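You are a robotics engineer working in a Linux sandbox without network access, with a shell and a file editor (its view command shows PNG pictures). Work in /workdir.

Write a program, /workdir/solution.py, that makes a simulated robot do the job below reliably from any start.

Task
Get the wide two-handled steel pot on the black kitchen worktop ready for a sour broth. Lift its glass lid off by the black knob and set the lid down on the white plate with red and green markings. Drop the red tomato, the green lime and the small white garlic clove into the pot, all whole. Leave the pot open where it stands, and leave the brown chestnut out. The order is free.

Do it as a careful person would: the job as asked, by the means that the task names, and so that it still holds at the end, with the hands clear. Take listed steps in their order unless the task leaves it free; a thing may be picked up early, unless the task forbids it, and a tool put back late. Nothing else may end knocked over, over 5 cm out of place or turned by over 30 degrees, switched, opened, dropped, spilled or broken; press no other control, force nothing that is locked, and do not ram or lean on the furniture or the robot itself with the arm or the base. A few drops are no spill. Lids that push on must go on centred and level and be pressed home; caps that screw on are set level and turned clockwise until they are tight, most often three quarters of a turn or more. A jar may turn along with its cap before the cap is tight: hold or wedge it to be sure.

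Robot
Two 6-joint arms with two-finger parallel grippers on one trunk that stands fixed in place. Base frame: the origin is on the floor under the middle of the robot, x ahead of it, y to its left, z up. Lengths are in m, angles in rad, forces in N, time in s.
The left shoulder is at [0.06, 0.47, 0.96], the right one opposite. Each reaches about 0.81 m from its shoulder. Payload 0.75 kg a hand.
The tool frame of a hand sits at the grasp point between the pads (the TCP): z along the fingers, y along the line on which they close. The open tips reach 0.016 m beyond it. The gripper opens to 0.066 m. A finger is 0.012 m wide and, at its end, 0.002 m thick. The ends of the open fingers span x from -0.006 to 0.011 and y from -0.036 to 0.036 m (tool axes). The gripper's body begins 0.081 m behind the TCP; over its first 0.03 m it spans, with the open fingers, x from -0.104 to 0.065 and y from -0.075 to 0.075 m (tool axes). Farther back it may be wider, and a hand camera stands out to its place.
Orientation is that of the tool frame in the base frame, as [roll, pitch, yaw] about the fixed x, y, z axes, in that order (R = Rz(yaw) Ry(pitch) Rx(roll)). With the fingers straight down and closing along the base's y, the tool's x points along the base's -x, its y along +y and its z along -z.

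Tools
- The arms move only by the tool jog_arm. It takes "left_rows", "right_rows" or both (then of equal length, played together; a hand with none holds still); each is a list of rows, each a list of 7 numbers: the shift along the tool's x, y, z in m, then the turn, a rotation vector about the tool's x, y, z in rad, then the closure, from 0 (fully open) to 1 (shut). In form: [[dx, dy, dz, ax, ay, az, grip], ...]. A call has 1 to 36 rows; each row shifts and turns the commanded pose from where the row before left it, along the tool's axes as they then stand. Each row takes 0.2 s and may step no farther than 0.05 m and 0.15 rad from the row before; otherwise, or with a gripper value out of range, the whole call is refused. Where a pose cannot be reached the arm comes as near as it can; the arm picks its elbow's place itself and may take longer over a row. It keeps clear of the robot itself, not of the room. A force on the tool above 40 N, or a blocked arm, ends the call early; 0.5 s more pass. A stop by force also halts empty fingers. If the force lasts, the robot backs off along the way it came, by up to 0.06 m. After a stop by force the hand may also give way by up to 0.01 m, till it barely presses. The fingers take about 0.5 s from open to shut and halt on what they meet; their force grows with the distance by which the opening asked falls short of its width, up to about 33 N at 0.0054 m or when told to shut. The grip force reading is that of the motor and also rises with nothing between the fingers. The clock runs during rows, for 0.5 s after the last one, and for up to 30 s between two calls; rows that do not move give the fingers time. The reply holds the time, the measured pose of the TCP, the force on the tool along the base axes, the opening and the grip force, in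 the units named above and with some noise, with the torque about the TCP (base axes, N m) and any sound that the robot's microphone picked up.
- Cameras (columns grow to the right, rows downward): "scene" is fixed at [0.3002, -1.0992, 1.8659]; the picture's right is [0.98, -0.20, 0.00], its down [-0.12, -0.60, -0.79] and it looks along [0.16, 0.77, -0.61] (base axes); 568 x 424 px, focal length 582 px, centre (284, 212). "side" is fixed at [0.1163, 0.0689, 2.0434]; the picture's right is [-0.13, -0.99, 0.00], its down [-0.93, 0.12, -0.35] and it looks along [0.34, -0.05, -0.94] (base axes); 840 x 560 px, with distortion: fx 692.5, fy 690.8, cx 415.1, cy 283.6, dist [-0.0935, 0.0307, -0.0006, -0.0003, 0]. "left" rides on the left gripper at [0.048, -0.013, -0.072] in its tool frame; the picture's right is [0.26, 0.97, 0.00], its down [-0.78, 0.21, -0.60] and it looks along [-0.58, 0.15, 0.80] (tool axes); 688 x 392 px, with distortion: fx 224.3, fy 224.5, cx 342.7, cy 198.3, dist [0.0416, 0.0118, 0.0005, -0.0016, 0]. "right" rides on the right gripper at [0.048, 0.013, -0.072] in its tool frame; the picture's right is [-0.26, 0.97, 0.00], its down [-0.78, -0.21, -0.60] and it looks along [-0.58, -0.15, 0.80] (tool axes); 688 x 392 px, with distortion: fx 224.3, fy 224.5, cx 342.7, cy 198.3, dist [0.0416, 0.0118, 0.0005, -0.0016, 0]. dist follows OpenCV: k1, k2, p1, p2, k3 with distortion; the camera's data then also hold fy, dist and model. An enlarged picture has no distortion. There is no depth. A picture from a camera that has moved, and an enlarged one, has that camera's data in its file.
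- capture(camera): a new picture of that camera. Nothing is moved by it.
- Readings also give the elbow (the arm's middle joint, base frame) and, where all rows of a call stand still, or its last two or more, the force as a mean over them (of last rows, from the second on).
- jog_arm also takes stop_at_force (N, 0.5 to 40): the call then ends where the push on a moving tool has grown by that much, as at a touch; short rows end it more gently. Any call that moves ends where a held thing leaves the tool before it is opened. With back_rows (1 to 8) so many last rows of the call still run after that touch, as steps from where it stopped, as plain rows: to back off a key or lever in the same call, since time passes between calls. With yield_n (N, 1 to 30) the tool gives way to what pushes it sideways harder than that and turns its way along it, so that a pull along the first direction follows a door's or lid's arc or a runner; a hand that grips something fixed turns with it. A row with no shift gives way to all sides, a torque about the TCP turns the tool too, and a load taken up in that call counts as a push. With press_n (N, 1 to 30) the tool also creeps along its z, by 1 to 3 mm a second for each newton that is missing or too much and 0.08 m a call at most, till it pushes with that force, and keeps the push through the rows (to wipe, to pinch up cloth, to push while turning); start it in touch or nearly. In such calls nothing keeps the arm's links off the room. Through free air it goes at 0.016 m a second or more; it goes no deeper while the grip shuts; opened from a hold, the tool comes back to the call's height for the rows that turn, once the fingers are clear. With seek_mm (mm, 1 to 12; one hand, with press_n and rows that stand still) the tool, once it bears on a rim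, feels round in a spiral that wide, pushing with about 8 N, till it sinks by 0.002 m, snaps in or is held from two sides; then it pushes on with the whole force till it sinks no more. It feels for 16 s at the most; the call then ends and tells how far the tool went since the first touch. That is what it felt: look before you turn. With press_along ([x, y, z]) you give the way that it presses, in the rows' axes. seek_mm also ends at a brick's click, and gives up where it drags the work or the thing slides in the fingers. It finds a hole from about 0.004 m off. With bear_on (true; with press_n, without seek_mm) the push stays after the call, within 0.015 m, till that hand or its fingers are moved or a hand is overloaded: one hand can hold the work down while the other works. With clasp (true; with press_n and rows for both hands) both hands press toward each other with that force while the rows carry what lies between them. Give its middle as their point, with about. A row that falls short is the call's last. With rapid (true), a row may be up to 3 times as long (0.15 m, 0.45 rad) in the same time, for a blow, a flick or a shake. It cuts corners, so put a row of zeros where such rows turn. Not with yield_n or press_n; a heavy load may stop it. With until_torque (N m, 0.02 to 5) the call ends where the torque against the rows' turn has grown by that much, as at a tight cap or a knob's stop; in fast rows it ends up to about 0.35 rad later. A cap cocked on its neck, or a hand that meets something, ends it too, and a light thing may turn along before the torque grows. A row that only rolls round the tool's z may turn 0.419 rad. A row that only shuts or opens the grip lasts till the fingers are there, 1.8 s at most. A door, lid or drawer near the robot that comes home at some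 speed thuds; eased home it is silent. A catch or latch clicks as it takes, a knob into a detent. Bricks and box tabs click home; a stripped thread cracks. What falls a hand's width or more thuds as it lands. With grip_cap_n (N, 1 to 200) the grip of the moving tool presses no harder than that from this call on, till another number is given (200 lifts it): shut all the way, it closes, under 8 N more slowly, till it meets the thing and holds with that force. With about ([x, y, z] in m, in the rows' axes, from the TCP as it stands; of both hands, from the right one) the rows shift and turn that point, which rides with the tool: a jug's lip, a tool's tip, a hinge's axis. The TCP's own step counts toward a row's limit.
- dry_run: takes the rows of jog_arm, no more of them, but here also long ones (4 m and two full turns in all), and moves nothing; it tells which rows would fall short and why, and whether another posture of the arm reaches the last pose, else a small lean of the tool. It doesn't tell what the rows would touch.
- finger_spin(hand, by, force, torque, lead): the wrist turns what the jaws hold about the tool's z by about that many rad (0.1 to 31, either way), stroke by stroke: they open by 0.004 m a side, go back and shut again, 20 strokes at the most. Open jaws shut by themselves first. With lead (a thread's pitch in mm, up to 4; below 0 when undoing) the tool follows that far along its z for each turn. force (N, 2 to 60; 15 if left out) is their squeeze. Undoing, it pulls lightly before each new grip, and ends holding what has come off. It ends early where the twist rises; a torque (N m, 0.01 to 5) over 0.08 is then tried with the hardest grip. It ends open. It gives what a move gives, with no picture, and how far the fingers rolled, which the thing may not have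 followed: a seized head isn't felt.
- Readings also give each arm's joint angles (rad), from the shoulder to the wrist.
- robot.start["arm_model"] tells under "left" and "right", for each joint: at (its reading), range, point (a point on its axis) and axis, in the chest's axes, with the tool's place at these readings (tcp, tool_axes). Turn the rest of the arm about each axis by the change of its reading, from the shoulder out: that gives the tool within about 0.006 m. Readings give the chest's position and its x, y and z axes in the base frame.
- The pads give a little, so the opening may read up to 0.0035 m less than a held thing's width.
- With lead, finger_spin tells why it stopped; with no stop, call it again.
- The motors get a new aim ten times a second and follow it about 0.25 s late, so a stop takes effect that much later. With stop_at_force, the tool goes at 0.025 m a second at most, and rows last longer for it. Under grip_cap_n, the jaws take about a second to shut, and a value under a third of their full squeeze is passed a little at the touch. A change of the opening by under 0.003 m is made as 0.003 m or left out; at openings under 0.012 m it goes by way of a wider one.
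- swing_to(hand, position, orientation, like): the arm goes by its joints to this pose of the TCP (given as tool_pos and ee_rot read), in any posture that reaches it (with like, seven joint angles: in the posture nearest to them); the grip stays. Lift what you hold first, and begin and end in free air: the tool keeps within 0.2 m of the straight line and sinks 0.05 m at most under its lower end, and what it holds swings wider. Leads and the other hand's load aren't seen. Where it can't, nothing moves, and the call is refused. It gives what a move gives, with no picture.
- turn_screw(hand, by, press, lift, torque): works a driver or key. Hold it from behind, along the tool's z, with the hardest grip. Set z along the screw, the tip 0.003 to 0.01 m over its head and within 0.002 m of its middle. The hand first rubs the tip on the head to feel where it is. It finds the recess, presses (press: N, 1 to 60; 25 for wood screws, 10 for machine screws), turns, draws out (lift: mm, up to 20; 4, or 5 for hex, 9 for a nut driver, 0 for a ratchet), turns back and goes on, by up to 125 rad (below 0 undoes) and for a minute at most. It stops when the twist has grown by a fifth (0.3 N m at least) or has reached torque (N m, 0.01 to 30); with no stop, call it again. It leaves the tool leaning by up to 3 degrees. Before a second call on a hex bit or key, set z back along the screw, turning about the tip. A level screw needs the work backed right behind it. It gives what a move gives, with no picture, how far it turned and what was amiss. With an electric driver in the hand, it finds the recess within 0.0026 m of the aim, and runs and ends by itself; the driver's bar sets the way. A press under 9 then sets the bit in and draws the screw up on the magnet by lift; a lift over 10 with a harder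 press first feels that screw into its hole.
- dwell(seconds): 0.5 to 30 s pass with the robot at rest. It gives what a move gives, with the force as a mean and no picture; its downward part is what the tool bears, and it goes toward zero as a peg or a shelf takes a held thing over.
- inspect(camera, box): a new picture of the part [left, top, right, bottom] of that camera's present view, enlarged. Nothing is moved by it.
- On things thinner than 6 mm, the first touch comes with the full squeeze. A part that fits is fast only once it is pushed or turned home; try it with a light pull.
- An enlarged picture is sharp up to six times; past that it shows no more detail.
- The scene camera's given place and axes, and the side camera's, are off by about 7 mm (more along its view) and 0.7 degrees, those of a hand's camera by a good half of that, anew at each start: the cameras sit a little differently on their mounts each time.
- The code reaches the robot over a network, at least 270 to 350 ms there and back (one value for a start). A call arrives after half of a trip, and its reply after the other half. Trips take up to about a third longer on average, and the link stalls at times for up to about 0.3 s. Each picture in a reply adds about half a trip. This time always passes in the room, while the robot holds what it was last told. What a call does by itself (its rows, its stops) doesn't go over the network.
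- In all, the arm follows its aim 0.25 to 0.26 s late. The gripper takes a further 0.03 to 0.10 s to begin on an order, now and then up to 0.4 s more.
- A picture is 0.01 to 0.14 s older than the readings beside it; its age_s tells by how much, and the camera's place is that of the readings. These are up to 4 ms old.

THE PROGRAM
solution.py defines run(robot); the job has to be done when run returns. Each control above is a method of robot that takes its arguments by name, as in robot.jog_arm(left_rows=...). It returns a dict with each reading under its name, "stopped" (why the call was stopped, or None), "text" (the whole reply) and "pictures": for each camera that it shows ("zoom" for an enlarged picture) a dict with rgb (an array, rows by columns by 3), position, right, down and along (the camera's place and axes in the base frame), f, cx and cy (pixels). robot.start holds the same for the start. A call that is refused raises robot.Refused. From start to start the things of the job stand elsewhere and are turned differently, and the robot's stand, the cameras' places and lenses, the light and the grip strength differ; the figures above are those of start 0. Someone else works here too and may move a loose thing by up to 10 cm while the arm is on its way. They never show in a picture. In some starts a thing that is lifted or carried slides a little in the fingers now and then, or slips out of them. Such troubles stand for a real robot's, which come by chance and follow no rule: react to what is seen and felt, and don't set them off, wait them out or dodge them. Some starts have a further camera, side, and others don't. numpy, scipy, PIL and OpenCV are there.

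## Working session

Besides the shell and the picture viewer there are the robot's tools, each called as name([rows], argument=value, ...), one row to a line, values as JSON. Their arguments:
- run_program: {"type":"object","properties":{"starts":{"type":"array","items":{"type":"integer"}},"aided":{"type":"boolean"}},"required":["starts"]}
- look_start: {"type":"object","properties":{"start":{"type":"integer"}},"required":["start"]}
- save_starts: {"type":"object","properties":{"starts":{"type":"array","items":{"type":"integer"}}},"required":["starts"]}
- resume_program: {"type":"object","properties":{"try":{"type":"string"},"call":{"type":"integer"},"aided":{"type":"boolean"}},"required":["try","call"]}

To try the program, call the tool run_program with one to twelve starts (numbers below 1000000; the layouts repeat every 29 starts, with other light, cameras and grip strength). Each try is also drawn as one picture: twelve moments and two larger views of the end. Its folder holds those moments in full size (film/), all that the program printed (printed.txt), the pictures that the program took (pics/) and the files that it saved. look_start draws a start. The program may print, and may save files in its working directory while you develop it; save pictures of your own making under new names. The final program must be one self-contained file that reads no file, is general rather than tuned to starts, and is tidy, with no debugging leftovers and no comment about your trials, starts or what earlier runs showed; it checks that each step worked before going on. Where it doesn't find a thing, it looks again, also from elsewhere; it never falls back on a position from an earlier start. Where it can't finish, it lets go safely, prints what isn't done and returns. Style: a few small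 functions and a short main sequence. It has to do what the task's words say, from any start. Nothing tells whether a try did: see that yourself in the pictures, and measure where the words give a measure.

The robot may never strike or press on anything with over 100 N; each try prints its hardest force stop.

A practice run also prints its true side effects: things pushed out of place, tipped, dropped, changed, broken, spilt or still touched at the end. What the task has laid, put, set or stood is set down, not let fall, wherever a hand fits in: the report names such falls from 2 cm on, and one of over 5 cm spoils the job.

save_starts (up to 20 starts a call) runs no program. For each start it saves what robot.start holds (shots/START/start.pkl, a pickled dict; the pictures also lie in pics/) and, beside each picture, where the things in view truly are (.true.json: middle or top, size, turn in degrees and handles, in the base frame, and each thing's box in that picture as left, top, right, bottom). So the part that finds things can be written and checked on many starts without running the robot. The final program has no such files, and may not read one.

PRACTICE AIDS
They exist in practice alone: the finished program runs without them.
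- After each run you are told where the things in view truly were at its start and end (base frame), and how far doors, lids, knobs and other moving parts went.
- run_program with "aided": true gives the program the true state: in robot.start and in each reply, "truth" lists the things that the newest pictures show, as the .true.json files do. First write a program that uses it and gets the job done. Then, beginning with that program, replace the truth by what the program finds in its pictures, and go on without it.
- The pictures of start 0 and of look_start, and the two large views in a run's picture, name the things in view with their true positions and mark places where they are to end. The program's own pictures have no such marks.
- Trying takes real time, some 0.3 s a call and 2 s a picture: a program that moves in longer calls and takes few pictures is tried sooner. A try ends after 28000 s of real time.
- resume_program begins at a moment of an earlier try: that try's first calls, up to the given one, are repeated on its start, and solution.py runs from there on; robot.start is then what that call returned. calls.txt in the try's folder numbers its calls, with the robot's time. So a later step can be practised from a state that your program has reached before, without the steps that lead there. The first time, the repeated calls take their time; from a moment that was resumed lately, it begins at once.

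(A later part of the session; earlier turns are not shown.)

run_program(starts=[51,55,32,47,30,33,36,39,40,42,45,49], aided=true)

```text
start 51: the program ran to its end; ended at 455 s after 153 calls; force stops 2, the hardest at 40 N; side effects: none; picture: runs/014_start51/film.png
truly, at the start (base frame, m): steel pot lid middle [0.585, -0.214, 1.028], turned -90.0 degrees; breakfast plate middle [0.605, -0.479, 0.931], turned -57.0 degrees; tomato middle [0.641, -0.039, 0.944], turned -96.0 degrees; steel pot middle [0.585, -0.214, 0.962], turned 0.0 degrees; lime middle [0.551, 0.033, 0.943], turned 141.0 degrees; garlic clove middle [0.62, 0.32, 0.931], turned -61.0 degrees; gas hob front left knob middle [0.605, 0.625, 0.94], turned to 0.0 degrees (shut 0.0, open 160.0)
truly, at the end (base frame, m): steel pot lid middle [0.606, -0.478, 0.966], turned -91.0 degrees; breakfast plate middle [0.605, -0.479, 0.931], turned -57.0 degrees; tomato middle [0.557, -0.272, 0.952], turned -14.0 degrees; steel pot middle [0.585, -0.214, 0.962], turned 0.0 degrees; lime middle [0.572, -0.198, 0.947], turned 137.0 degrees; garlic clove middle [0.609, -0.201, 0.931], turned -93.0 degrees; gas hob front left knob middle [0.605, 0.625, 0.94], turned to 0.0 degrees (shut 0.0, open 160.0); dishwasher program dial middle [0.5, 0.259, 0.812], turned to 0.0 degrees (shut 0.0, open 240.0)
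truly, parts that move: gas hob front left knob turns from 0 (shut) to 160 (open) degrees: 0 at the start, 0 to 0 on the way, 0 at the end; dishwasher program dial turns from 0 (shut) to 240 (open) degrees: 0 at the start, 0 to 0 on the way, 0 at the end; oven temperature dial turns from 0 (shut) to 260 (open) degrees: 0 at the start, 0 to 0 on the way, 0 at the end; kitchen top drawer slides from 0 (shut) to 410 (open) mm: 0 at the start, 0 to 0 on the way, 0 at the end; kettle switch turns from 0 (shut) to 14 (open) degrees: 0 at the start, 0 to 0 on the way, 0 at the end; dishwasher power button slides from 0 (shut) to 2 (open) mm: -0 at the start, -0 to -0 on the way, -0 at the end; gas hob back left knob turns from 0 (shut) to 160 (open) degrees: 0 at the start, 0 to 0 on the way, 0 at the end; gas hob back right knob turns from 0 (shut) to 160 (open) degrees: 0 at the start, 0 to 0 on the way, 0 at the end
Trouble: the tomato lies farther off than it seemed
[call 117 stopped: stopped in row 4 (left hand): the force on the tool passed its limit at 40 N (the readings]
[call 118 stopped: stopped in row 3 (left hand): the force on the tool passed its limit at 40 N (the readings]
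liR liR gaL gaR toL toL toR calls 153 pictures 65 time 453.6 side

start 55: the program ran to its end; ended at 406 s after 148 calls; force stops 0; side effects: none; picture: runs/014_start55/film.png
truly, at the start (base frame, m): steel pot lid middle [0.693, -0.149, 1.028], turned -90.0 degrees; breakfast plate middle [0.642, -0.43, 0.931], turned 137.0 degrees; tomato middle [0.636, 0.022, 0.944], turned -177.0 degrees; steel pot middle [0.693, -0.149, 0.962], turned 0.0 degrees; lime middle [0.634, 0.136, 0.943], turned 153.0 degrees; garlic clove middle [0.654, 0.423, 0.931], turned 114.0 degrees
truly, at the end (base frame, m): steel pot lid middle [0.641, -0.426, 0.966], turned -90.0 degrees; breakfast plate middle [0.642, -0.43, 0.931], turned 137.0 degrees; tomato middle [0.659, -0.166, 0.948], turned -176.0 degrees; steel pot middle [0.693, -0.149, 0.962], turned 0.0 degrees; lime middle [0.72, -0.11, 0.946], turned 87.0 degrees; garlic clove middle [0.715, -0.144, 0.934], turned 78.0 degrees; gas hob front left knob middle [0.655, 0.675, 0.94], turned to 0.0 degrees (shut 0.0, open 160.0); dishwasher power button middle [0.559, 0.371, 0.806], slid to -0.0 (shut 0.0, open 0.002); dishwasher program dial middle [0.55, 0.309, 0.812], turned to 0.0 degrees (shut 0.0, open 240.0)
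truly, parts that move: gas hob front left knob turns from 0 (shut) to 160 (open) degrees: 0 at the start, 0 to 0 on the way, 0 at the end; dishwasher power button slides from 0 (shut) to 2 (open) mm: -0 at the start, -0 to -0 on the way, -0 at the end; dishwasher program dial turns from 0 (shut) to 240 (open) degrees: 0 at the start, 0 to 0 on the way, 0 at the end; kitchen top drawer slides from 0 (shut) to 410 (open) mm: 0 at the start, 0 to 0 on the way, 0 at the end; kettle switch turns from 0 (shut) to 14 (open) degrees: 0 at the start, 0 to 0 on the way, 0 at the end; gas hob back left knob turns from 0 (shut) to 160 (open) degrees: 0 at the start, 0 to 0 on the way, 0 at the end; oven temperature dial turns from 0 (shut) to 260 (open) degrees: 0 at the start, 0 to 0 on the way, 0 at the end; gas hob back right knob turns from 0 (shut) to 160 (open) degrees: 0 at the start, 0 to 0 on the way, 0 at the end
Trouble: the tomato or a thing beside it has been moved
liR toL toR liL liR gaL gaR calls 148 pictures 64 time 405.0 side

start 32: the program ran to its end; ended at 356 s after 142 calls; force stops 0; side effects: none; picture: runs/014_start32/film.png
truly, at the start (base frame, m): steel pot lid middle [0.585, -0.184, 1.028], turned -90.0 degrees; breakfast plate middle [0.626, -0.432, 0.931], turned 153.0 degrees; tomato middle [0.578, 0.032, 0.944], turned 2.0 degrees; steel pot middle [0.585, -0.184, 0.962], turned 0.0 degrees; lime middle [0.56, 0.166, 0.943], turned -90.0 degrees; garlic clove middle [0.582, 0.428, 0.931], turned 67.0 degrees; gas hob front left knob middle [0.605, 0.625, 0.94], turned to 0.0 degrees (shut 0.0, open 160.0); dishwasher power button middle [0.509, 0.322, 0.806], slid to -0.0 (shut 0.0, open 0.002)
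truly, at the end (base frame, m): steel pot lid middle [0.623, -0.423, 0.966], turned -89.0 degrees; breakfast plate middle [0.626, -0.432, 0.931], turned 152.0 degrees; tomato middle [0.565, -0.195, 0.948], turned 3.0 degrees; steel pot middle [0.585, -0.184, 0.962], turned 0.0 degrees; lime middle [0.625, -0.151, 0.946], turned -48.0 degrees; garlic clove middle [0.608, -0.177, 0.932], turned -127.0 degrees; gas hob front left knob middle [0.605, 0.625, 0.94], turned to 0.0 degrees (shut 0.0, open 160.0); dishwasher program dial middle [0.5, 0.259, 0.812], turned to 0.0 degrees (shut 0.0, open 240.0); oven temperature dial middle [0.507, 0.68, 0.808], turned to 0.0 degrees (shut 0.0, open 260.0); gas hob back left knob middle [0.725, 0.625, 0.94], turned to 0.0 degrees (shut 0.0, open 160.0)
truly, parts that move: gas hob front left knob turns from 0 (shut) to 160 (open) degrees: 0 at the start, 0 to 0 on the way, 0 at the end; dishwasher power button slides from 0 (shut) to 2 (open) mm: -0 at the start, -0 to -0 on the way, -0 at the end; dishwasher program dial turns from 0 (shut) to 240 (open) degrees: 0 at the start, 0 to 0 on the way, 0 at the end; oven temperature dial turns from 0 (shut) to 260 (open) degrees: 0 at the start, 0 to 0 on the way, 0 at the end; gas hob back left knob turns from 0 (shut) to 160 (open) degrees: 0 at the start, 0 to 0 on the way, 0 at the end; kitchen top drawer slides from 0 (shut) to 410 (open) mm: 0 at the start, 0 to 0 on the way, 0 at the end; kettle switch turns from 0 (shut) to 14 (open) degrees: 0 at the start, 0 to 0 on the way, 0 at the end; gas hob back right knob turns from 0 (shut) to 160 (open) degrees: 0 at the start, 0 to 0 on the way, 0 at the end
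liR toR liL liR gaL gaR calls 142 pictures 60 time 355.3 side

start 47: the program ran to its end; ended at 248 s after 107 calls; force stops 3, the hardest at 40 N; side effects: none; picture: runs/014_start47/film.png
truly, at the start (base frame, m): steel pot lid middle [0.602, 0.041, 1.028], turned 96.0 degrees; breakfast plate middle [0.619, -0.28, 0.931], turned -154.0 degrees; tomato middle [0.525, 0.217, 0.944], turned 145.0 degrees; steel pot middle [0.602, 0.041, 0.962], turned -174.0 degrees; lime middle [0.62, 0.271, 0.943], turned 157.0 degrees; garlic clove middle [0.608, 0.372, 0.931], turned -28.0 degrees; dishwasher start button middle [0.509, 0.177, 0.806], slid to -0.0 (shut 0.0, open 0.002)
truly, at the end (base frame, m): steel pot lid middle [0.623, -0.286, 0.966], turned 94.0 degrees; breakfast plate middle [0.619, -0.28, 0.931], turned -154.0 degrees; tomato middle [0.587, 0.032, 0.948], turned 132.0 degrees; steel pot middle [0.595, 0.034, 0.962], turned -174.0 degrees; lime middle [0.568, 0.095, 0.951], turned -114.0 degrees; garlic clove middle [0.58, 0.066, 0.964], turned 77.0 degrees; dishwasher program dial middle [0.5, 0.459, 0.812], turned to 0.0 degrees (shut 0.0, open 240.0)
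truly, parts that move: dishwasher start button slides from 0 (shut) to 2 (open) mm: -0 at the start, -0 to -0 on the way, -0 at the end; dishwasher program dial turns from 0 (shut) to 240 (open) degrees: 0 at the start, 0 to 0 on the way, 0 at the end; kitchen top drawer slides from 0 (shut) to 410 (open) mm: 0 at the start, 0 to 0 on the way, 0 at the end; kettle switch turns from 0 (shut) to 14 (open) degrees: 0 at the start, 0 to 0 on the way, 0 at the end; gas hob front left knob turns from 0 (shut) to 160 (open) degrees: 0 at the start, 0 to 0 on the way, 0 at the end
[call 20 stopped: stopped in row 4 (right hand): the force on the tool passed its limit at 40 N (the reading]
[call 21 stopped: stopped in row 3 (right hand): the force on the tool passed its limit at 40 N (the reading]
[call 23 stopped: stopped in row 2 (right hand): the force on the tool passed its limit at 40 N (the reading]
liR toL liL gaL calls 107 pictures 48 time 247.2 side

start 30: the program ran to its end; ended at 284 s after 111 calls; force stops 0; side effects: none; picture: runs/014_start30/film.png
truly, at the start (base frame, m): steel pot lid middle [0.6, -0.126, 1.028], turned 93.0 degrees; breakfast plate middle [0.59, -0.376, 0.931], turned -90.0 degrees; tomato middle [0.588, 0.054, 0.944], turned -62.0 degrees; steel pot middle [0.6, -0.126, 0.962], turned -177.0 degrees; lime middle [0.651, 0.253, 0.943], turned -152.0 degrees; garlic clove middle [0.702, 0.34, 0.931], turned 7.0 degrees; dishwasher program dial middle [0.5, 0.459, 0.812], turned to 0.0 degrees (shut 0.0, open 240.0); dishwasher power button middle [0.509, 0.522, 0.806], slid to -0.0 (shut 0.0, open 0.002)
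truly, at the end (base frame, m): steel pot lid middle [0.591, -0.387, 0.966], turned 90.0 degrees; breakfast plate middle [0.59, -0.376, 0.931], turned -90.0 degrees; tomato middle [0.573, -0.109, 0.948], turned -87.0 degrees; steel pot middle [0.6, -0.126, 0.962], turned -177.0 degrees; lime middle [0.554, -0.085, 0.988], turned 146.0 degrees; garlic clove middle [0.574, -0.157, 0.931], turned 23.0 degrees; dishwasher program dial middle [0.5, 0.459, 0.812], turned to 0.0 degrees (shut 0.0, open 240.0)
truly, parts that move: dishwasher program dial turns from 0 (shut) to 240 (open) degrees: 0 at the start, 0 to 0 on the way, 0 at the end; dishwasher power button slides from 0 (shut) to 2 (open) mm: -0 at the start, -0 to -0 on the way, -0 at the end; kitchen top drawer slides from 0 (shut) to 410 (open) mm: 0 at the start, 0 to 0 on the way, 0 at the end; kettle switch turns from 0 (shut) to 14 (open) degrees: 0 at the start, 0 to 0 on the way, 0 at the end
Trouble: the tomato is not where it was seen
liR toL toL liL gaL calls 111 pictures 52 time 282.5 side

start 33: the program ran to its end; ended at 362 s after 142 calls; force stops 0; side effects: none; picture: runs/014_start33/film.png
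truly, at the start (base frame, m): steel pot lid middle [0.664, -0.172, 1.028], turned -84.0 degrees; breakfast plate middle [0.599, -0.418, 0.931], turned -100.0 degrees; tomato middle [0.529, -0.001, 0.944], turned -134.0 degrees; steel pot middle [0.664, -0.172, 0.962], turned 6.0 degrees; lime middle [0.64, 0.159, 0.943], turned -96.0 degrees; garlic clove middle [0.679, 0.363, 0.931], turned 55.0 degrees; dishwasher power button middle [0.509, 0.422, 0.806], slid to -0.0 (shut 0.0, open 0.002); dishwasher program dial middle [0.5, 0.359, 0.812], turned to 0.0 degrees (shut 0.0, open 240.0)
truly, at the end (base frame, m): steel pot lid middle [0.598, -0.427, 0.966], turned -86.0 degrees; breakfast plate middle [0.599, -0.418, 0.931], turned -100.0 degrees; tomato middle [0.694, -0.188, 0.952], turned -60.0 degrees; steel pot middle [0.664, -0.172, 0.962], turned 6.0 degrees; lime middle [0.598, -0.179, 0.947], turned -87.0 degrees; garlic clove middle [0.667, -0.2, 0.932], turned 39.0 degrees; gas hob front left knob middle [0.605, 0.725, 0.94], turned to 0.0 degrees (shut 0.0, open 160.0)
truly, parts that move: dishwasher power button slides from 0 (shut) to 2 (open) mm: -0 at the start, -0 to -0 on the way, -0 at the end; dishwasher program dial turns from 0 (shut) to 240 (open) degrees: 0 at the start, 0 to 0 on the way, 0 at the end; gas hob front left knob turns from 0 (shut) to 160 (open) degrees: 0 at the start, 0 to 0 on the way, 0 at the end; kitchen top drawer slides from 0 (shut) to 410 (open) mm: 0 at the start, 0 to 0 on the way, 0 at the end; dishwasher start button slides from 0 (shut) to 2 (open) mm: -0 at the start, -0 to -0 on the way, -0 at the end; kettle switch turns from 0 (shut) to 14 (open) degrees: 0 at the start, 0 to 0 on the way, 0 at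 the end; gas hob back left knob turns from 0 (shut) to 160 (open) degrees: 0 at the start, 0 to 0 on the way, 0 at the end; gas hob back right knob turns from 0 (shut) to 160 (open) degrees: 0 at the start, 0 to 0 on the way, 0 at the end
liR toR liL liR gaL gaR calls 142 pictures 60 time 361.2 side

start 36: the program ran to its end; ended at 234 s after 97 calls; force stops 0; side effects: none; picture: runs/014_start36/film.png
truly, at the start (base frame, m): steel pot lid middle [0.619, -0.086, 1.028], turned 53.0 degrees; breakfast plate middle [0.59, -0.369, 0.931], turned -90.0 degrees; tomato middle [0.575, 0.205, 0.944], turned -140.0 degrees; steel pot middle [0.619, -0.086, 0.962], turned 143.0 degrees; lime middle [0.685, 0.249, 0.943], turned -146.0 degrees; garlic clove middle [0.617, 0.322, 0.931], turned -152.0 degrees
truly, at the end (base frame, m): steel pot lid middle [0.592, -0.378, 0.966], turned 51.0 degrees; breakfast plate middle [0.59, -0.369, 0.931], turned -90.0 degrees; tomato middle [0.638, -0.143, 0.948], turned -116.0 degrees; steel pot middle [0.619, -0.086, 0.962], turned 143.0 degrees; lime middle [0.575, -0.123, 0.947], turned -153.0 degrees; dishwasher program dial middle [0.5, 0.459, 0.812], turned to 0.0 degrees (shut 0.0, open 240.0)
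truly, parts that move: dishwasher program dial turns from 0 (shut) to 240 (open) degrees: 0 at the start, 0 to 0 on the way, 0 at the end; kitchen top drawer slides from 0 (shut) to 410 (open) mm: 0 at the start, 0 to 0 on the way, 0 at the end; kettle switch turns from 0 (shut) to 14 (open) degrees: 0 at the start, 0 to 0 on the way, 0 at the end
liR toL gaL liL calls 97 pictures 46 time 232.8 side

start 39: the program ran to its end; ended at 265 s after 108 calls; force stops 0; side effects: none; picture: runs/014_start39/film.png
truly, at the start (base frame, m): steel pot lid middle [0.585, -0.141, 1.028], turned -90.0 degrees; breakfast plate middle [0.61, -0.392, 0.931], turned 16.0 degrees; tomato middle [0.592, 0.01, 0.944], turned -102.0 degrees; steel pot middle [0.585, -0.141, 0.962], turned 0.0 degrees; lime middle [0.519, 0.111, 0.943], turned -51.0 degrees; garlic clove middle [0.6, 0.386, 0.931], turned -86.0 degrees
truly, at the end (base frame, m): steel pot lid middle [0.613, -0.391, 0.966], turned -90.0 degrees; breakfast plate middle [0.61, -0.392, 0.931], turned 16.0 degrees; tomato middle [0.55, -0.162, 0.952], turned -178.0 degrees; steel pot middle [0.585, -0.141, 0.962], turned 0.0 degrees; lime middle [0.602, -0.089, 0.946], turned -58.0 degrees; garlic clove middle [0.551, -0.107, 0.931], turned -157.0 degrees; dishwasher program dial middle [0.5, 0.359, 0.812], turned to 0.0 degrees (shut 0.0, open 240.0); gas hob front left knob middle [0.605, 0.725, 0.94], turned to 0.0 degrees (shut 0.0, open 160.0)
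truly, parts that move: dishwasher program dial turns from 0 (shut) to 240 (open) degrees: 0 at the start, 0 to 0 on the way, 0 at the end; gas hob front left knob turns from 0 (shut) to 160 (open) degrees: 0 at the start, 0 to 0 on the way, 0 at the end; kitchen top drawer slides from 0 (shut) to 410 (open) mm: 0 at the start, 0 to 0 on the way, 0 at the end; kettle switch turns from 0 (shut) to 14 (open) degrees: 0 at the start, 0 to 0 on the way, 0 at the end; dishwasher start button slides from 0 (shut) to 2 (open) mm: -0 at the start, -0 to -0 on the way, -0 at the end; gas hob back left knob turns from 0 (shut) to 160 (open) degrees: 0 at the start, 0 to 0 on the way, 0 at the end; gas hob back right knob turns from 0 (shut) to 160 (open) degrees: 0 at the start, 0 to 0 on the way, 0 at the end; dishwasher power button slides from 0 (shut) to 2 (open) mm: -0 at the start, -0 to -0 on the way, -0 at the end
Trouble: the garlic is not where it was seen
liR liL toL gaL gaL calls 108 pictures 52 time 263.5 side

start 40: the program ran to its end; ended at 418 s after 149 calls; force stops 0; side effects: none; picture: runs/014_start40/film.png
truly, at the start (base frame, m): steel pot lid middle [0.616, -0.244, 1.028], turned 87.0 degrees; breakfast plate middle [0.59, -0.463, 0.931], turned -90.0 degrees; tomato middle [0.579, -0.002, 0.944], turned 148.0 degrees; steel pot middle [0.616, -0.244, 0.962], turned 177.0 degrees; lime middle [0.612, 0.084, 0.943], turned -88.0 degrees; garlic clove middle [0.521, 0.251, 0.931], turned -11.0 degrees; dishwasher power button middle [0.509, 0.421, 0.806], slid to -0.0 (shut 0.0, open 0.002); dishwasher program dial middle [0.5, 0.359, 0.812], turned to 0.0 degrees (shut 0.0, open 240.0)
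truly, at the end (base frame, m): steel pot lid middle [0.588, -0.466, 0.966], turned 87.0 degrees; breakfast plate middle [0.59, -0.463, 0.931], turned -90.0 degrees; tomato middle [0.555, -0.261, 0.952], turned 86.0 degrees; steel pot middle [0.616, -0.244, 0.962], turned 177.0 degrees; lime middle [0.617, -0.258, 0.947], turned -111.0 degrees; garlic clove middle [0.666, -0.211, 0.934], turned -43.0 degrees; dishwasher program dial middle [0.5, 0.359, 0.812], turned to 0.0 degrees (shut 0.0, open 240.0); gas hob front left knob middle [0.605, 0.725, 0.94], turned to 0.0 degrees (shut 0.0, open 160.0)
truly, parts that move: dishwasher power button slides from 0 (shut) to 2 (open) mm: -0 at the start, -0 to -0 on the way, -0 at the end; dishwasher program dial turns from 0 (shut) to 240 (open) degrees: 0 at the start, 0 to 0 on the way, 0 at the end; gas hob front left knob turns from 0 (shut) to 160 (open) degrees: 0 at the start, 0 to 0 on the way, 0 at the end; kitchen top drawer slides from 0 (shut) to 410 (open) mm: 0 at the start, 0 to 0 on the way, 0 at the end; kettle switch turns from 0 (shut) to 14 (open) degrees: 0 at the start, 0 to 0 on the way, 0 at the end; dishwasher start button slides from 0 (shut) to 2 (open) mm: -0 at the start, -0 to -0 on the way, -0 at the end
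Trouble: the tomato or a thing beside it has been moved
liR toR toR liL liR gaL gaR calls 149 pictures 64 time 416.7 side

start 42: the program ran to its end; ended at 233 s after 98 calls; force stops 0; side effects: none; picture: runs/014_start42/film.png
truly, at the start (base frame, m): steel pot lid middle [0.636, -0.075, 1.028], turned -80.0 degrees; breakfast plate middle [0.602, -0.31, 0.931], turned 1.0 degrees; tomato middle [0.608, 0.128, 0.944], turned -6.0 degrees; steel pot middle [0.636, -0.075, 0.962], turned 10.0 degrees; lime middle [0.577, 0.234, 0.943], turned 28.0 degrees; garlic clove middle [0.614, 0.413, 0.931], turned -138.0 degrees; dishwasher program dial middle [0.5, 0.459, 0.812], turned to 0.0 degrees (shut 0.0, open 240.0); dishwasher power button middle [0.509, 0.522, 0.806], slid to -0.0 (shut 0.0, open 0.002)
truly, at the end (base frame, m): steel pot lid middle [0.602, -0.308, 0.966], turned -81.0 degrees; breakfast plate middle [0.602, -0.31, 0.931], turned 2.0 degrees; tomato middle [0.688, -0.1, 0.95], turned 116.0 degrees; steel pot middle [0.636, -0.075, 0.962], turned 10.0 degrees; lime middle [0.623, -0.01, 0.946], turned -21.0 degrees; garlic clove middle [0.606, -0.036, 0.931], turned -96.0 degrees; dishwasher program dial middle [0.5, 0.459, 0.812], turned to 0.0 degrees (shut 0.0, open 240.0)
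truly, parts that move: dishwasher program dial turns from 0 (shut) to 240 (open) degrees: 0 at the start, 0 to 0 on the way, 0 at the end; dishwasher power button slides from 0 (shut) to 2 (open) mm: -0 at the start, -0 to -0 on the way, -0 at the end; kitchen top drawer slides from 0 (shut) to 410 (open) mm: 0 at the start, 0 to 0 on the way, 0 at the end; kettle switch turns from 0 (shut) to 14 (open) degrees: 0 at the start, 0 to 0 on the way, 0 at the end; gas hob front left knob turns from 0 (shut) to 160 (open) degrees: 0 at the start, 0 to 0 on the way, 0 at the end; gas hob back left knob turns from 0 (shut) to 160 (open) degrees: 0 at the start, 0 to 0 on the way, 0 at the end
liR toL liL gaL calls 98 pictures 46 time 232.1 side

start 45: the program ran to its end; ended at 271 s after 110 calls; force stops 0; side effects: none; picture: runs/014_start45/film.png
truly, at the start (base frame, m): steel pot lid middle [0.585, -0.028, 1.028], turned -90.0 degrees; breakfast plate middle [0.599, -0.296, 0.931], turned -45.0 degrees; tomato middle [0.549, 0.166, 0.944], turned -146.0 degrees; steel pot middle [0.585, -0.028, 0.962], turned 0.0 degrees; lime middle [0.56, 0.322, 0.943], turned -90.0 degrees; garlic clove middle [0.644, 0.36, 0.931], turned -15.0 degrees
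truly, at the end (base frame, m): steel pot lid middle [0.601, -0.3, 0.966], turned -92.0 degrees; breakfast plate middle [0.599, -0.296, 0.931], turned -45.0 degrees; tomato middle [0.642, -0.031, 0.948], turned -60.0 degrees; steel pot middle [0.585, -0.028, 0.962], turned 0.0 degrees; lime middle [0.58, -0.014, 0.947], turned -60.0 degrees; garlic clove middle [0.512, -0.06, 0.933], turned -115.0 degrees
truly, parts that move: kitchen top drawer slides from 0 (shut) to 410 (open) mm: 0 at the start, 0 to 0 on the way, 0 at the end; kettle switch turns from 0 (shut) to 14 (open) degrees: 0 at the start, 0 to 0 on the way, 0 at the end
Trouble: the garlic is not where it was seen
liR toL liL gaL gaL calls 110 pictures 53 time 269.4 side

start 49: the program ran to its end; ended at 235 s after 97 calls; force stops 0; side effects: none; picture: runs/014_start49/film.png
truly, at the start (base frame, m): steel pot lid middle [0.585, -0.134, 1.028], turned -90.0 degrees; breakfast plate middle [0.59, -0.344, 0.931], turned -90.0 degrees; tomato middle [0.585, 0.083, 0.944], turned -177.0 degrees; steel pot middle [0.585, -0.134, 0.962], turned 0.0 degrees; lime middle [0.633, 0.156, 0.943], turned -92.0 degrees; garlic clove middle [0.518, 0.272, 0.931], turned -165.0 degrees; dishwasher program dial middle [0.5, 0.459, 0.812], turned to 0.0 degrees (shut 0.0, open 240.0); dishwasher power button middle [0.509, 0.522, 0.806], slid to -0.0 (shut 0.0, open 0.002)
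truly, at the end (base frame, m): steel pot lid middle [0.593, -0.347, 0.966], turned -90.0 degrees; breakfast plate middle [0.59, -0.344, 0.931], turned -90.0 degrees; tomato middle [0.546, -0.125, 0.951], turned 176.0 degrees; steel pot middle [0.585, -0.134, 0.962], turned 0.0 degrees; lime middle [0.634, -0.109, 0.947], turned 37.0 degrees; garlic clove middle [0.602, -0.056, 0.931], turned -133.0 degrees; dishwasher program dial middle [0.5, 0.459, 0.812], turned to 0.0 degrees (shut 0.0, open 240.0)
truly, parts that move: dishwasher program dial turns from 0 (shut) to 240 (open) degrees: 0 at the start, 0 to 0 on the way, 0 at the end; dishwasher power button slides from 0 (shut) to 2 (open) mm: -0 at the start, -0 to -0 on the way, -0 at the end; kitchen top drawer slides from 0 (shut) to 410 (open) mm: 0 at the start, 0 to 0 on the way, 0 at the end; kettle switch turns from 0 (shut) to 14 (open) degrees: 0 at the start, 0 to 0 on the way, 0 at the end; dishwasher start button slides from 0 (shut) to 2 (open) mm: -0 at the start, -0 to -0 on the way, -0 at the end
liR toL liL gaL calls 97 pictures 46 time 233.9 side
```

```bash
cd /workdir/dev; cat trk.py; for s in 30 39 45 36 47 51; do echo "== $s"; python trk.py ../runs/014_start$s; done
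```

```text
import pickle,sys,numpy as np
# when did things truly move
for run in sys.argv[1:]:
    L=pickle.load(open(f'/workdir/runs/{run}/log.pkl','rb')); last={}
    for e in L:
        for t in e.get('truth') or []:
            c=np.array(t['centre']); n=t['name']
            if n in last and np.linalg.norm(c-last[n][1])>0.0025 and n.split()[0] not in ('gas','dishwasher','oven'):
                print(run,'calls %d-%d'%(last[n][0],e['n']),n,(1000*(c-last[n][1])).round(),'->',c.round(3),'yaw',t.get('yaw'))
            last[n]=(e['n'],c)
== 30
../runs/014_start30 calls 19-20 steel pot lid [ 1. -2. 30.] -> [ 0.602 -0.129  1.058] yaw 92.0
../runs/014_start30 calls 20-21 steel pot lid [-2.  4. 12.] -> [ 0.6   -0.125  1.07 ] yaw 93.0
../runs/014_start30 calls 21-22 steel pot lid [ -12. -264.   -7.] -> [ 0.588 -0.389  1.063] yaw 90.0
../runs/014_start30 calls 24-25 steel pot lid [  4.  -3. -92.] -> [ 0.591 -0.392  0.971] yaw 90.0
../runs/014_start30 calls 25-26 steel pot lid [ 0.  6. -6.] -> [ 0.591 -0.386  0.965] yaw 90.0
../runs/014_start30 calls 37-38 tomato [63. 70.  0.] -> [0.651 0.124 0.944] yaw -65.0
../runs/014_start30 calls 54-55 tomato [-12.   6. 106.] -> [0.639 0.131 1.051] yaw -65.0
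../runs/014_start30 calls 55-56 tomato [-2.  0.  7.] -> [0.637 0.131 1.058] yaw -64.0
../runs/014_start30 calls 56-57 tomato [ -75. -221.   14.] -> [ 0.562 -0.09   1.072] yaw -87.0
../runs/014_start30 calls 59-60 tomato [  1.  -7. -45.] -> [ 0.564 -0.097  1.025] yaw -86.0
../runs/014_start30 calls 60-61 tomato [ 1. -1.  4.] -> [ 0.565 -0.098  1.029] yaw -86.0
../runs/014_start30 calls 61-62 tomato [  8. -11. -81.] -> [ 0.573 -0.109  0.948] yaw -87.0
../runs/014_start30 calls 78-79 lime [-34.  10. 114.] -> [0.616 0.263 1.057] yaw -156.0
../runs/014_start30 calls 79-80 lime [ -65. -352.    5.] -> [ 0.551 -0.089  1.062] yaw 140.0
../runs/014_start30 calls 82-83 lime [  6.  -4. -33.] -> [ 0.557 -0.094  1.029] yaw 139.0
../runs/014_start30 calls 83-84 lime [ -3.   9. -41.] -> [ 0.554 -0.085  0.988] yaw 146.0
../runs/014_start30 calls 100-101 garlic clove [-28.   6. 115.] -> [0.674 0.346 1.046] yaw 7.0
../runs/014_start30 calls 101-102 garlic clove [-115. -449.   18.] -> [ 0.559 -0.103  1.064] yaw -26.0
../runs/014_start30 calls 104-105 garlic clove [  7.  -2. -40.] -> [ 0.566 -0.106  1.024] yaw -26.0
../runs/014_start30 calls 105-106 garlic clove [  8. -51. -93.] -> [ 0.574 -0.157  0.931] yaw 23.0
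== 39
../runs/014_start39 calls 19-20 steel pot lid [ 1.  0. 33.] -> [ 0.586 -0.14   1.061] yaw -90.0
../runs/014_start39 calls 20-21 steel pot lid [  27. -254.   11.] -> [ 0.613 -0.394  1.072] yaw -91.0
../runs/014_start39 calls 23-24 steel pot lid [  0.  -2. -90.] -> [ 0.614 -0.396  0.982] yaw -91.0
../runs/014_start39 calls 24-25 steel pot lid [ -1.   5. -16.] -> [ 0.613 -0.391  0.966] yaw -90.0
../runs/014_start39 calls 42-43 lime [ -1.   2. 114.] -> [0.518 0.111 1.058] yaw -51.0
../runs/014_start39 calls 43-44 lime [  24. -217.   -3.] -> [ 0.542 -0.106  1.055] yaw -68.0
../runs/014_start39 calls 46-47 lime [ 11. -10. -28.] -> [ 0.553 -0.116  1.027] yaw -68.0
../runs/014_start39 calls 47-48 lime [ 41.  22. -80.] -> [ 0.594 -0.094  0.947] yaw -74.0
../runs/014_start39 calls 64-65 tomato [-19.  17. 107.] -> [0.572 0.027 1.052] yaw -102.0
../runs/014_start39 calls 65-66 tomato [ -23. -124.    9.] -> [ 0.549 -0.097  1.061] yaw -101.0
../runs/014_start39 calls 68-69 tomato [ 10. -16. -27.] -> [ 0.559 -0.113  1.033] yaw -101.0
../runs/014_start39 calls 69-70 tomato [ -8. -48. -81.] -> [ 0.551 -0.161  0.952] yaw -172.0
../runs/014_start39 calls 69-70 lime [ 9.  6. -1.] -> [ 0.602 -0.089  0.946] yaw -58.0
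../runs/014_start39 calls 80-81 garlic clove [-29.   6.   0.] -> [0.571 0.392 0.931] yaw -88.0
../runs/014_start39 calls 81-82 garlic clove [-33.   9.   0.] -> [0.538 0.401 0.931] yaw -69.0
../runs/014_start39 calls 97-98 garlic clove [ -2.   9. 120.] -> [0.535 0.409 1.051] yaw -67.0
../runs/014_start39 calls 98-99 garlic clove [  14. -526.   -4.] -> [ 0.549 -0.117  1.047] yaw -117.0
../runs/014_start39 calls 101-102 garlic clove [ 12.  -1. -20.] -> [ 0.561 -0.118  1.027] yaw -116.0
../runs/014_start39 calls 102-103 garlic clove [-10.  11. -96.] -> [ 0.551 -0.107  0.931] yaw -157.0
== 45
../runs/014_start45 calls 19-20 steel pot lid [-1.  1. 36.] -> [ 0.584 -0.027  1.064] yaw -90.0
../runs/014_start45 calls 20-21 steel pot lid [  17. -272.    5.] -> [ 0.601 -0.299  1.069] yaw -92.0
../runs/014_start45 calls 23-24 steel pot lid [  2.  -5. -83.] -> [ 0.603 -0.305  0.987] yaw -92.0
../runs/014_start45 calls 24-25 steel pot lid [ -2.   5. -21.] -> [ 0.601 -0.3    0.966] yaw -92.0
../runs/014_start45 calls 42-43 tomato [ -1.   2. 110.] -> [0.548 0.166 1.055] yaw -144.0
../runs/014_start45 calls 43-44 tomato [  -8. -159.    7.] -> [0.54  0.007 1.062] yaw -157.0
../runs/014_start45 calls 46-47 tomato [ 14.  -9. -50.] -> [ 0.554 -0.002  1.012] yaw -156.0
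../runs/014_start45 calls 47-48 tomato [ 76. -27. -62.] -> [ 0.63  -0.029  0.95 ] yaw -63.0
../runs/014_start45 calls 63-64 lime [-3. -2.  0.] -> [0.557 0.32  0.943] yaw -85.0
../runs/014_start45 calls 64-65 lime [  3.   3. 113.] -> [0.56  0.323 1.056] yaw -85.0
../runs/014_start45 calls 65-66 lime [   1. -335.    6.] -> [ 0.561 -0.012  1.062] yaw -60.0
../runs/014_start45 calls 68-69 lime [ -3.   1. -45.] -> [ 0.559 -0.011  1.018] yaw -60.0
../runs/014_start45 calls 69-70 tomato [12. -2. -2.] -> [ 0.642 -0.031  0.948] yaw -60.0
../runs/014_start45 calls 69-70 lime [ 21.  -3. -71.] -> [ 0.58  -0.014  0.947] yaw -60.0
../runs/014_start45 calls 82-83 garlic clove [-62. -38.  -4.] -> [0.582 0.322 0.927] yaw -72.0
../runs/014_start45 calls 83-84 garlic clove [-23. -14.   5.] -> [0.559 0.308 0.932] yaw -30.0
../runs/014_start45 calls 84-85 garlic clove [ 2.  2. -1.] -> [0.561 0.31  0.931] yaw -29.0
../runs/014_start45 calls 99-100 garlic clove [ -3.   1. 119.] -> [0.559 0.311 1.05 ] yaw -28.0
../runs/014_start45 calls 100-101 garlic clove [  12. -336.    1.] -> [ 0.571 -0.025  1.051] yaw -57.0
../runs/014_start45 calls 103-104 garlic clove [  3.   6. -39.] -> [ 0.574 -0.02   1.012] yaw -56.0
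../runs/014_start45 calls 104-105 garlic clove [-62. -40. -79.] -> [ 0.512 -0.06   0.933] yaw -115.0
== 36
../runs/014_start36 calls 19-20 steel pot lid [-1.  1. 35.] -> [ 0.619 -0.086  1.063] yaw 53.0
../runs/014_start36 calls 20-21 steel pot lid [ -30. -288.    8.] -> [ 0.589 -0.374  1.071] yaw 52.0
../runs/014_start36 calls 23-24 steel pot lid [  5.  -4. -88.] -> [ 0.593 -0.378  0.983] yaw 51.0
../runs/014_start36 calls 24-25 steel pot lid [  0.   0. -17.] -> [ 0.593 -0.378  0.966] yaw 51.0
../runs/014_start36 calls 41-42 tomato [-1. -3.  1.] -> [0.574 0.202 0.945] yaw -142.0
../runs/014_start36 calls 42-43 tomato [  2.   6. 110.] -> [0.576 0.208 1.055] yaw -139.0
../runs/014_start36 calls 43-44 tomato [  -5. -288.    4.] -> [ 0.571 -0.08   1.059] yaw -157.0
../runs/014_start36 calls 46-47 tomato [ 2.  2. -9.] -> [ 0.573 -0.079  1.05 ] yaw -157.0
../runs/014_start36 calls 47-48 tomato [  65.  -64. -102.] -> [ 0.638 -0.143  0.948] yaw -116.0
../runs/014_start36 calls 63-64 garlic clove [-1. -4.  1.] -> [0.616 0.318 0.932] yaw -153.0
../runs/014_start36 calls 64-65 garlic clove [  1.   8. 115.] -> [0.617 0.326 1.047] yaw -151.0
../runs/014_start36 calls 65-66 garlic clove [ -47. -406.   13.] -> [ 0.57 -0.08  1.06] yaw 178.0
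../runs/014_start36 calls 68-69 garlic clove [  7.  -2. -19.] -> [ 0.577 -0.083  1.041] yaw 178.0
../runs/014_start36 calls 69-70 garlic clove [  -8.   12. -110.] -> [ 0.569 -0.071  0.931] yaw -122.0
../runs/014_start36 calls 86-87 lime [-26.  12. 113.] -> [0.659 0.259 1.056] yaw -151.0
../runs/014_start36 calls 87-88 lime [ -91. -330.    4.] -> [ 0.568 -0.071  1.06 ] yaw 152.0
../runs/014_start36 calls 90-91 lime [  4.  -2. -26.] -> [ 0.572 -0.073  1.035] yaw 152.0
../runs/014_start36 calls 91-92 lime [  3. -50. -88.] -> [ 0.575 -0.123  0.947] yaw -153.0
../runs/014_start36 calls 91-92 garlic clove [-30. -10.   0.] -> [ 0.539 -0.081  0.931] yaw -7.0
== 47
../runs/014_start47 calls 19-20 steel pot lid [-8. -7.  9.] -> [0.594 0.034 1.037] yaw 96.0
../runs/014_start47 calls 20-21 steel pot lid [-3. -3. -3.] -> [0.591 0.031 1.034] yaw 96.0
../runs/014_start47 calls 20-21 steel pot [-3. -4.  0.] -> [0.597 0.036 0.962] yaw -174.0
../runs/014_start47 calls 21-22 steel pot lid [-5. -2. 13.] -> [0.586 0.029 1.047] yaw 96.0
../runs/014_start47 calls 21-22 steel pot [-2. -2.  0.] -> [0.595 0.034 0.962] yaw -174.0
../runs/014_start47 calls 22-23 steel pot lid [ 0. -3. 16.] -> [0.586 0.026 1.063] yaw 96.0
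../runs/014_start47 calls 23-24 steel pot lid [-1.  0.  3.] -> [0.585 0.026 1.066] yaw 96.0
../runs/014_start47 calls 24-25 steel pot lid [  36. -306.    5.] -> [ 0.621 -0.28   1.071] yaw 96.0
../runs/014_start47 calls 27-28 steel pot lid [  5.  -5. -70.] -> [ 0.626 -0.285  1.001] yaw 95.0
../runs/014_start47 calls 28-29 steel pot lid [-3.  2. -6.] -> [ 0.623 -0.283  0.995] yaw 95.0
../runs/014_start47 calls 29-30 steel pot lid [  3.   1. -22.] -> [ 0.626 -0.282  0.973] yaw 95.0
../runs/014_start47 calls 30-31 steel pot lid [-3. -4. -6.] -> [ 0.623 -0.286  0.967] yaw 95.0
../runs/014_start47 calls 49-50 tomato [ -2.  -1. 112.] -> [0.524 0.216 1.057] yaw 145.0
../runs/014_start47 calls 50-51 tomato [  59. -162.    3.] -> [0.583 0.054 1.06 ] yaw 133.0
../runs/014_start47 calls 53-54 tomato [-9. -7. -3.] -> [0.574 0.047 1.058] yaw 132.0
../runs/014_start47 calls 56-57 tomato [  8. -11. -47.] -> [0.582 0.036 1.011] yaw 132.0
../runs/014_start47 calls 57-58 tomato [  5.  -4. -63.] -> [0.587 0.032 0.948] yaw 132.0
../runs/014_start47 calls 74-75 lime [ -2.   0. 111.] -> [0.618 0.27  1.054] yaw 155.0
../runs/014_start47 calls 75-76 lime [ -44. -218.   12.] -> [0.574 0.052 1.066] yaw 136.0
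../runs/014_start47 calls 78-79 lime [  4.  -2. -53.] -> [0.578 0.049 1.012] yaw 136.0
../runs/014_start47 calls 79-80 lime [-10.  46. -61.] -> [0.568 0.095 0.951] yaw -114.0
../runs/014_start47 calls 96-97 garlic clove [ -2.  -2. 117.] -> [0.606 0.37  1.049] yaw -31.0
../runs/014_start47 calls 97-98 garlic clove [ -26. -324.    6.] -> [0.58  0.046 1.055] yaw -59.0
../runs/014_start47 calls 100-101 garlic clove [  2.  -2. -51.] -> [0.582 0.044 1.004] yaw -59.0
../runs/014_start47 calls 101-102 garlic clove [ -2.  22. -40.] -> [0.58  0.066 0.964] yaw 77.0
== 51
../runs/014_start51 calls 19-20 steel pot lid [ 0.  1. 34.] -> [ 0.586 -0.215  1.062] yaw -90.0
../runs/014_start51 calls 20-21 steel pot lid [  21. -261.   17.] -> [ 0.607 -0.476  1.079] yaw -90.0
../runs/014_start51 calls 23-24 steel pot lid [ -2.   1. -90.] -> [ 0.605 -0.475  0.989] yaw -90.0
../runs/014_start51 calls 24-25 steel pot lid [  1.  -3. -23.] -> [ 0.606 -0.478  0.966] yaw -90.0
../runs/014_start51 calls 41-42 lime [-2.  2.  0.] -> [0.549 0.035 0.943] yaw 143.0
../runs/014_start51 calls 42-43 lime [-33. -28. 114.] -> [0.516 0.007 1.057] yaw 143.0
../runs/014_start51 calls 43-44 lime [  58. -212.   10.] -> [ 0.574 -0.205  1.067] yaw 137.0
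../runs/014_start51 calls 46-47 lime [  4.   2. -55.] -> [ 0.577 -0.203  1.012] yaw 137.0
../runs/014_start51 calls 47-48 lime [ -5.   5. -65.] -> [ 0.572 -0.198  0.947] yaw 137.0
../runs/014_start51 calls 64-65 garlic clove [ -4.   0. 119.] -> [0.617 0.321 1.05 ] yaw -61.0
../runs/014_start51 calls 65-66 garlic clove [-100. -276.   -1.] -> [0.517 0.045 1.049] yaw -87.0
../runs/014_start51 calls 66-67 garlic clove [ 28. -28. -97.] -> [0.545 0.017 0.952] yaw -87.0
../runs/014_start51 calls 67-68 garlic clove [  1.   0. -21.] -> [0.546 0.017 0.931] yaw -87.0
../runs/014_start51 calls 85-86 garlic clove [-26. -25. 119.] -> [ 0.52  -0.009  1.051] yaw -88.0
../runs/014_start51 calls 86-87 garlic clove [  68. -198.    2.] -> [ 0.588 -0.207  1.053] yaw -107.0
../runs/014_start51 calls 89-90 garlic clove [  8.   4. -51.] -> [ 0.596 -0.203  1.003] yaw -107.0
../runs/014_start51 calls 90-91 garlic clove [ 13.   2. -71.] -> [ 0.609 -0.201  0.932] yaw -93.0
../runs/014_start51 calls 116-117 tomato [-8.  4. 13.] -> [ 0.633 -0.035  0.958] yaw -97.0
../runs/014_start51 calls 117-118 tomato [-4.  4. -5.] -> [ 0.629 -0.031  0.953] yaw -96.0
../runs/014_start51 calls 118-119 tomato [-24.  20.  87.] -> [ 0.605 -0.011  1.04 ] yaw -97.0
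../runs/014_start51 calls 119-120 tomato [ 4.  8. 16.] -> [ 0.609 -0.003  1.056] yaw -96.0
../runs/014_start51 calls 120-121 tomato [-66. -39.  -6.] -> [ 0.543 -0.042  1.05 ] yaw -102.0
../runs/014_start51 calls 121-122 tomato [ -1.  -1. -82.] -> [ 0.542 -0.043  0.968] yaw -103.0
../runs/014_start51 calls 122-123 tomato [  1.  -2. -23.] -> [ 0.543 -0.045  0.945] yaw -103.0
../runs/014_start51 calls 141-142 tomato [-1. -3.  1.] -> [ 0.541 -0.049  0.945] yaw -104.0
../runs/014_start51 calls 142-143 tomato [-18.  -9. 116.] -> [ 0.523 -0.058  1.061] yaw -103.0
../runs/014_start51 calls 143-144 tomato [  55. -155.   10.] -> [ 0.578 -0.213  1.071] yaw -75.0
../runs/014_start51 calls 146-147 tomato [  2.   1. -59.] -> [ 0.58  -0.212  1.012] yaw -75.0
../runs/014_start51 calls 147-148 tomato [-23. -60. -60.] -> [ 0.557 -0.272  0.952] yaw -14.0
```

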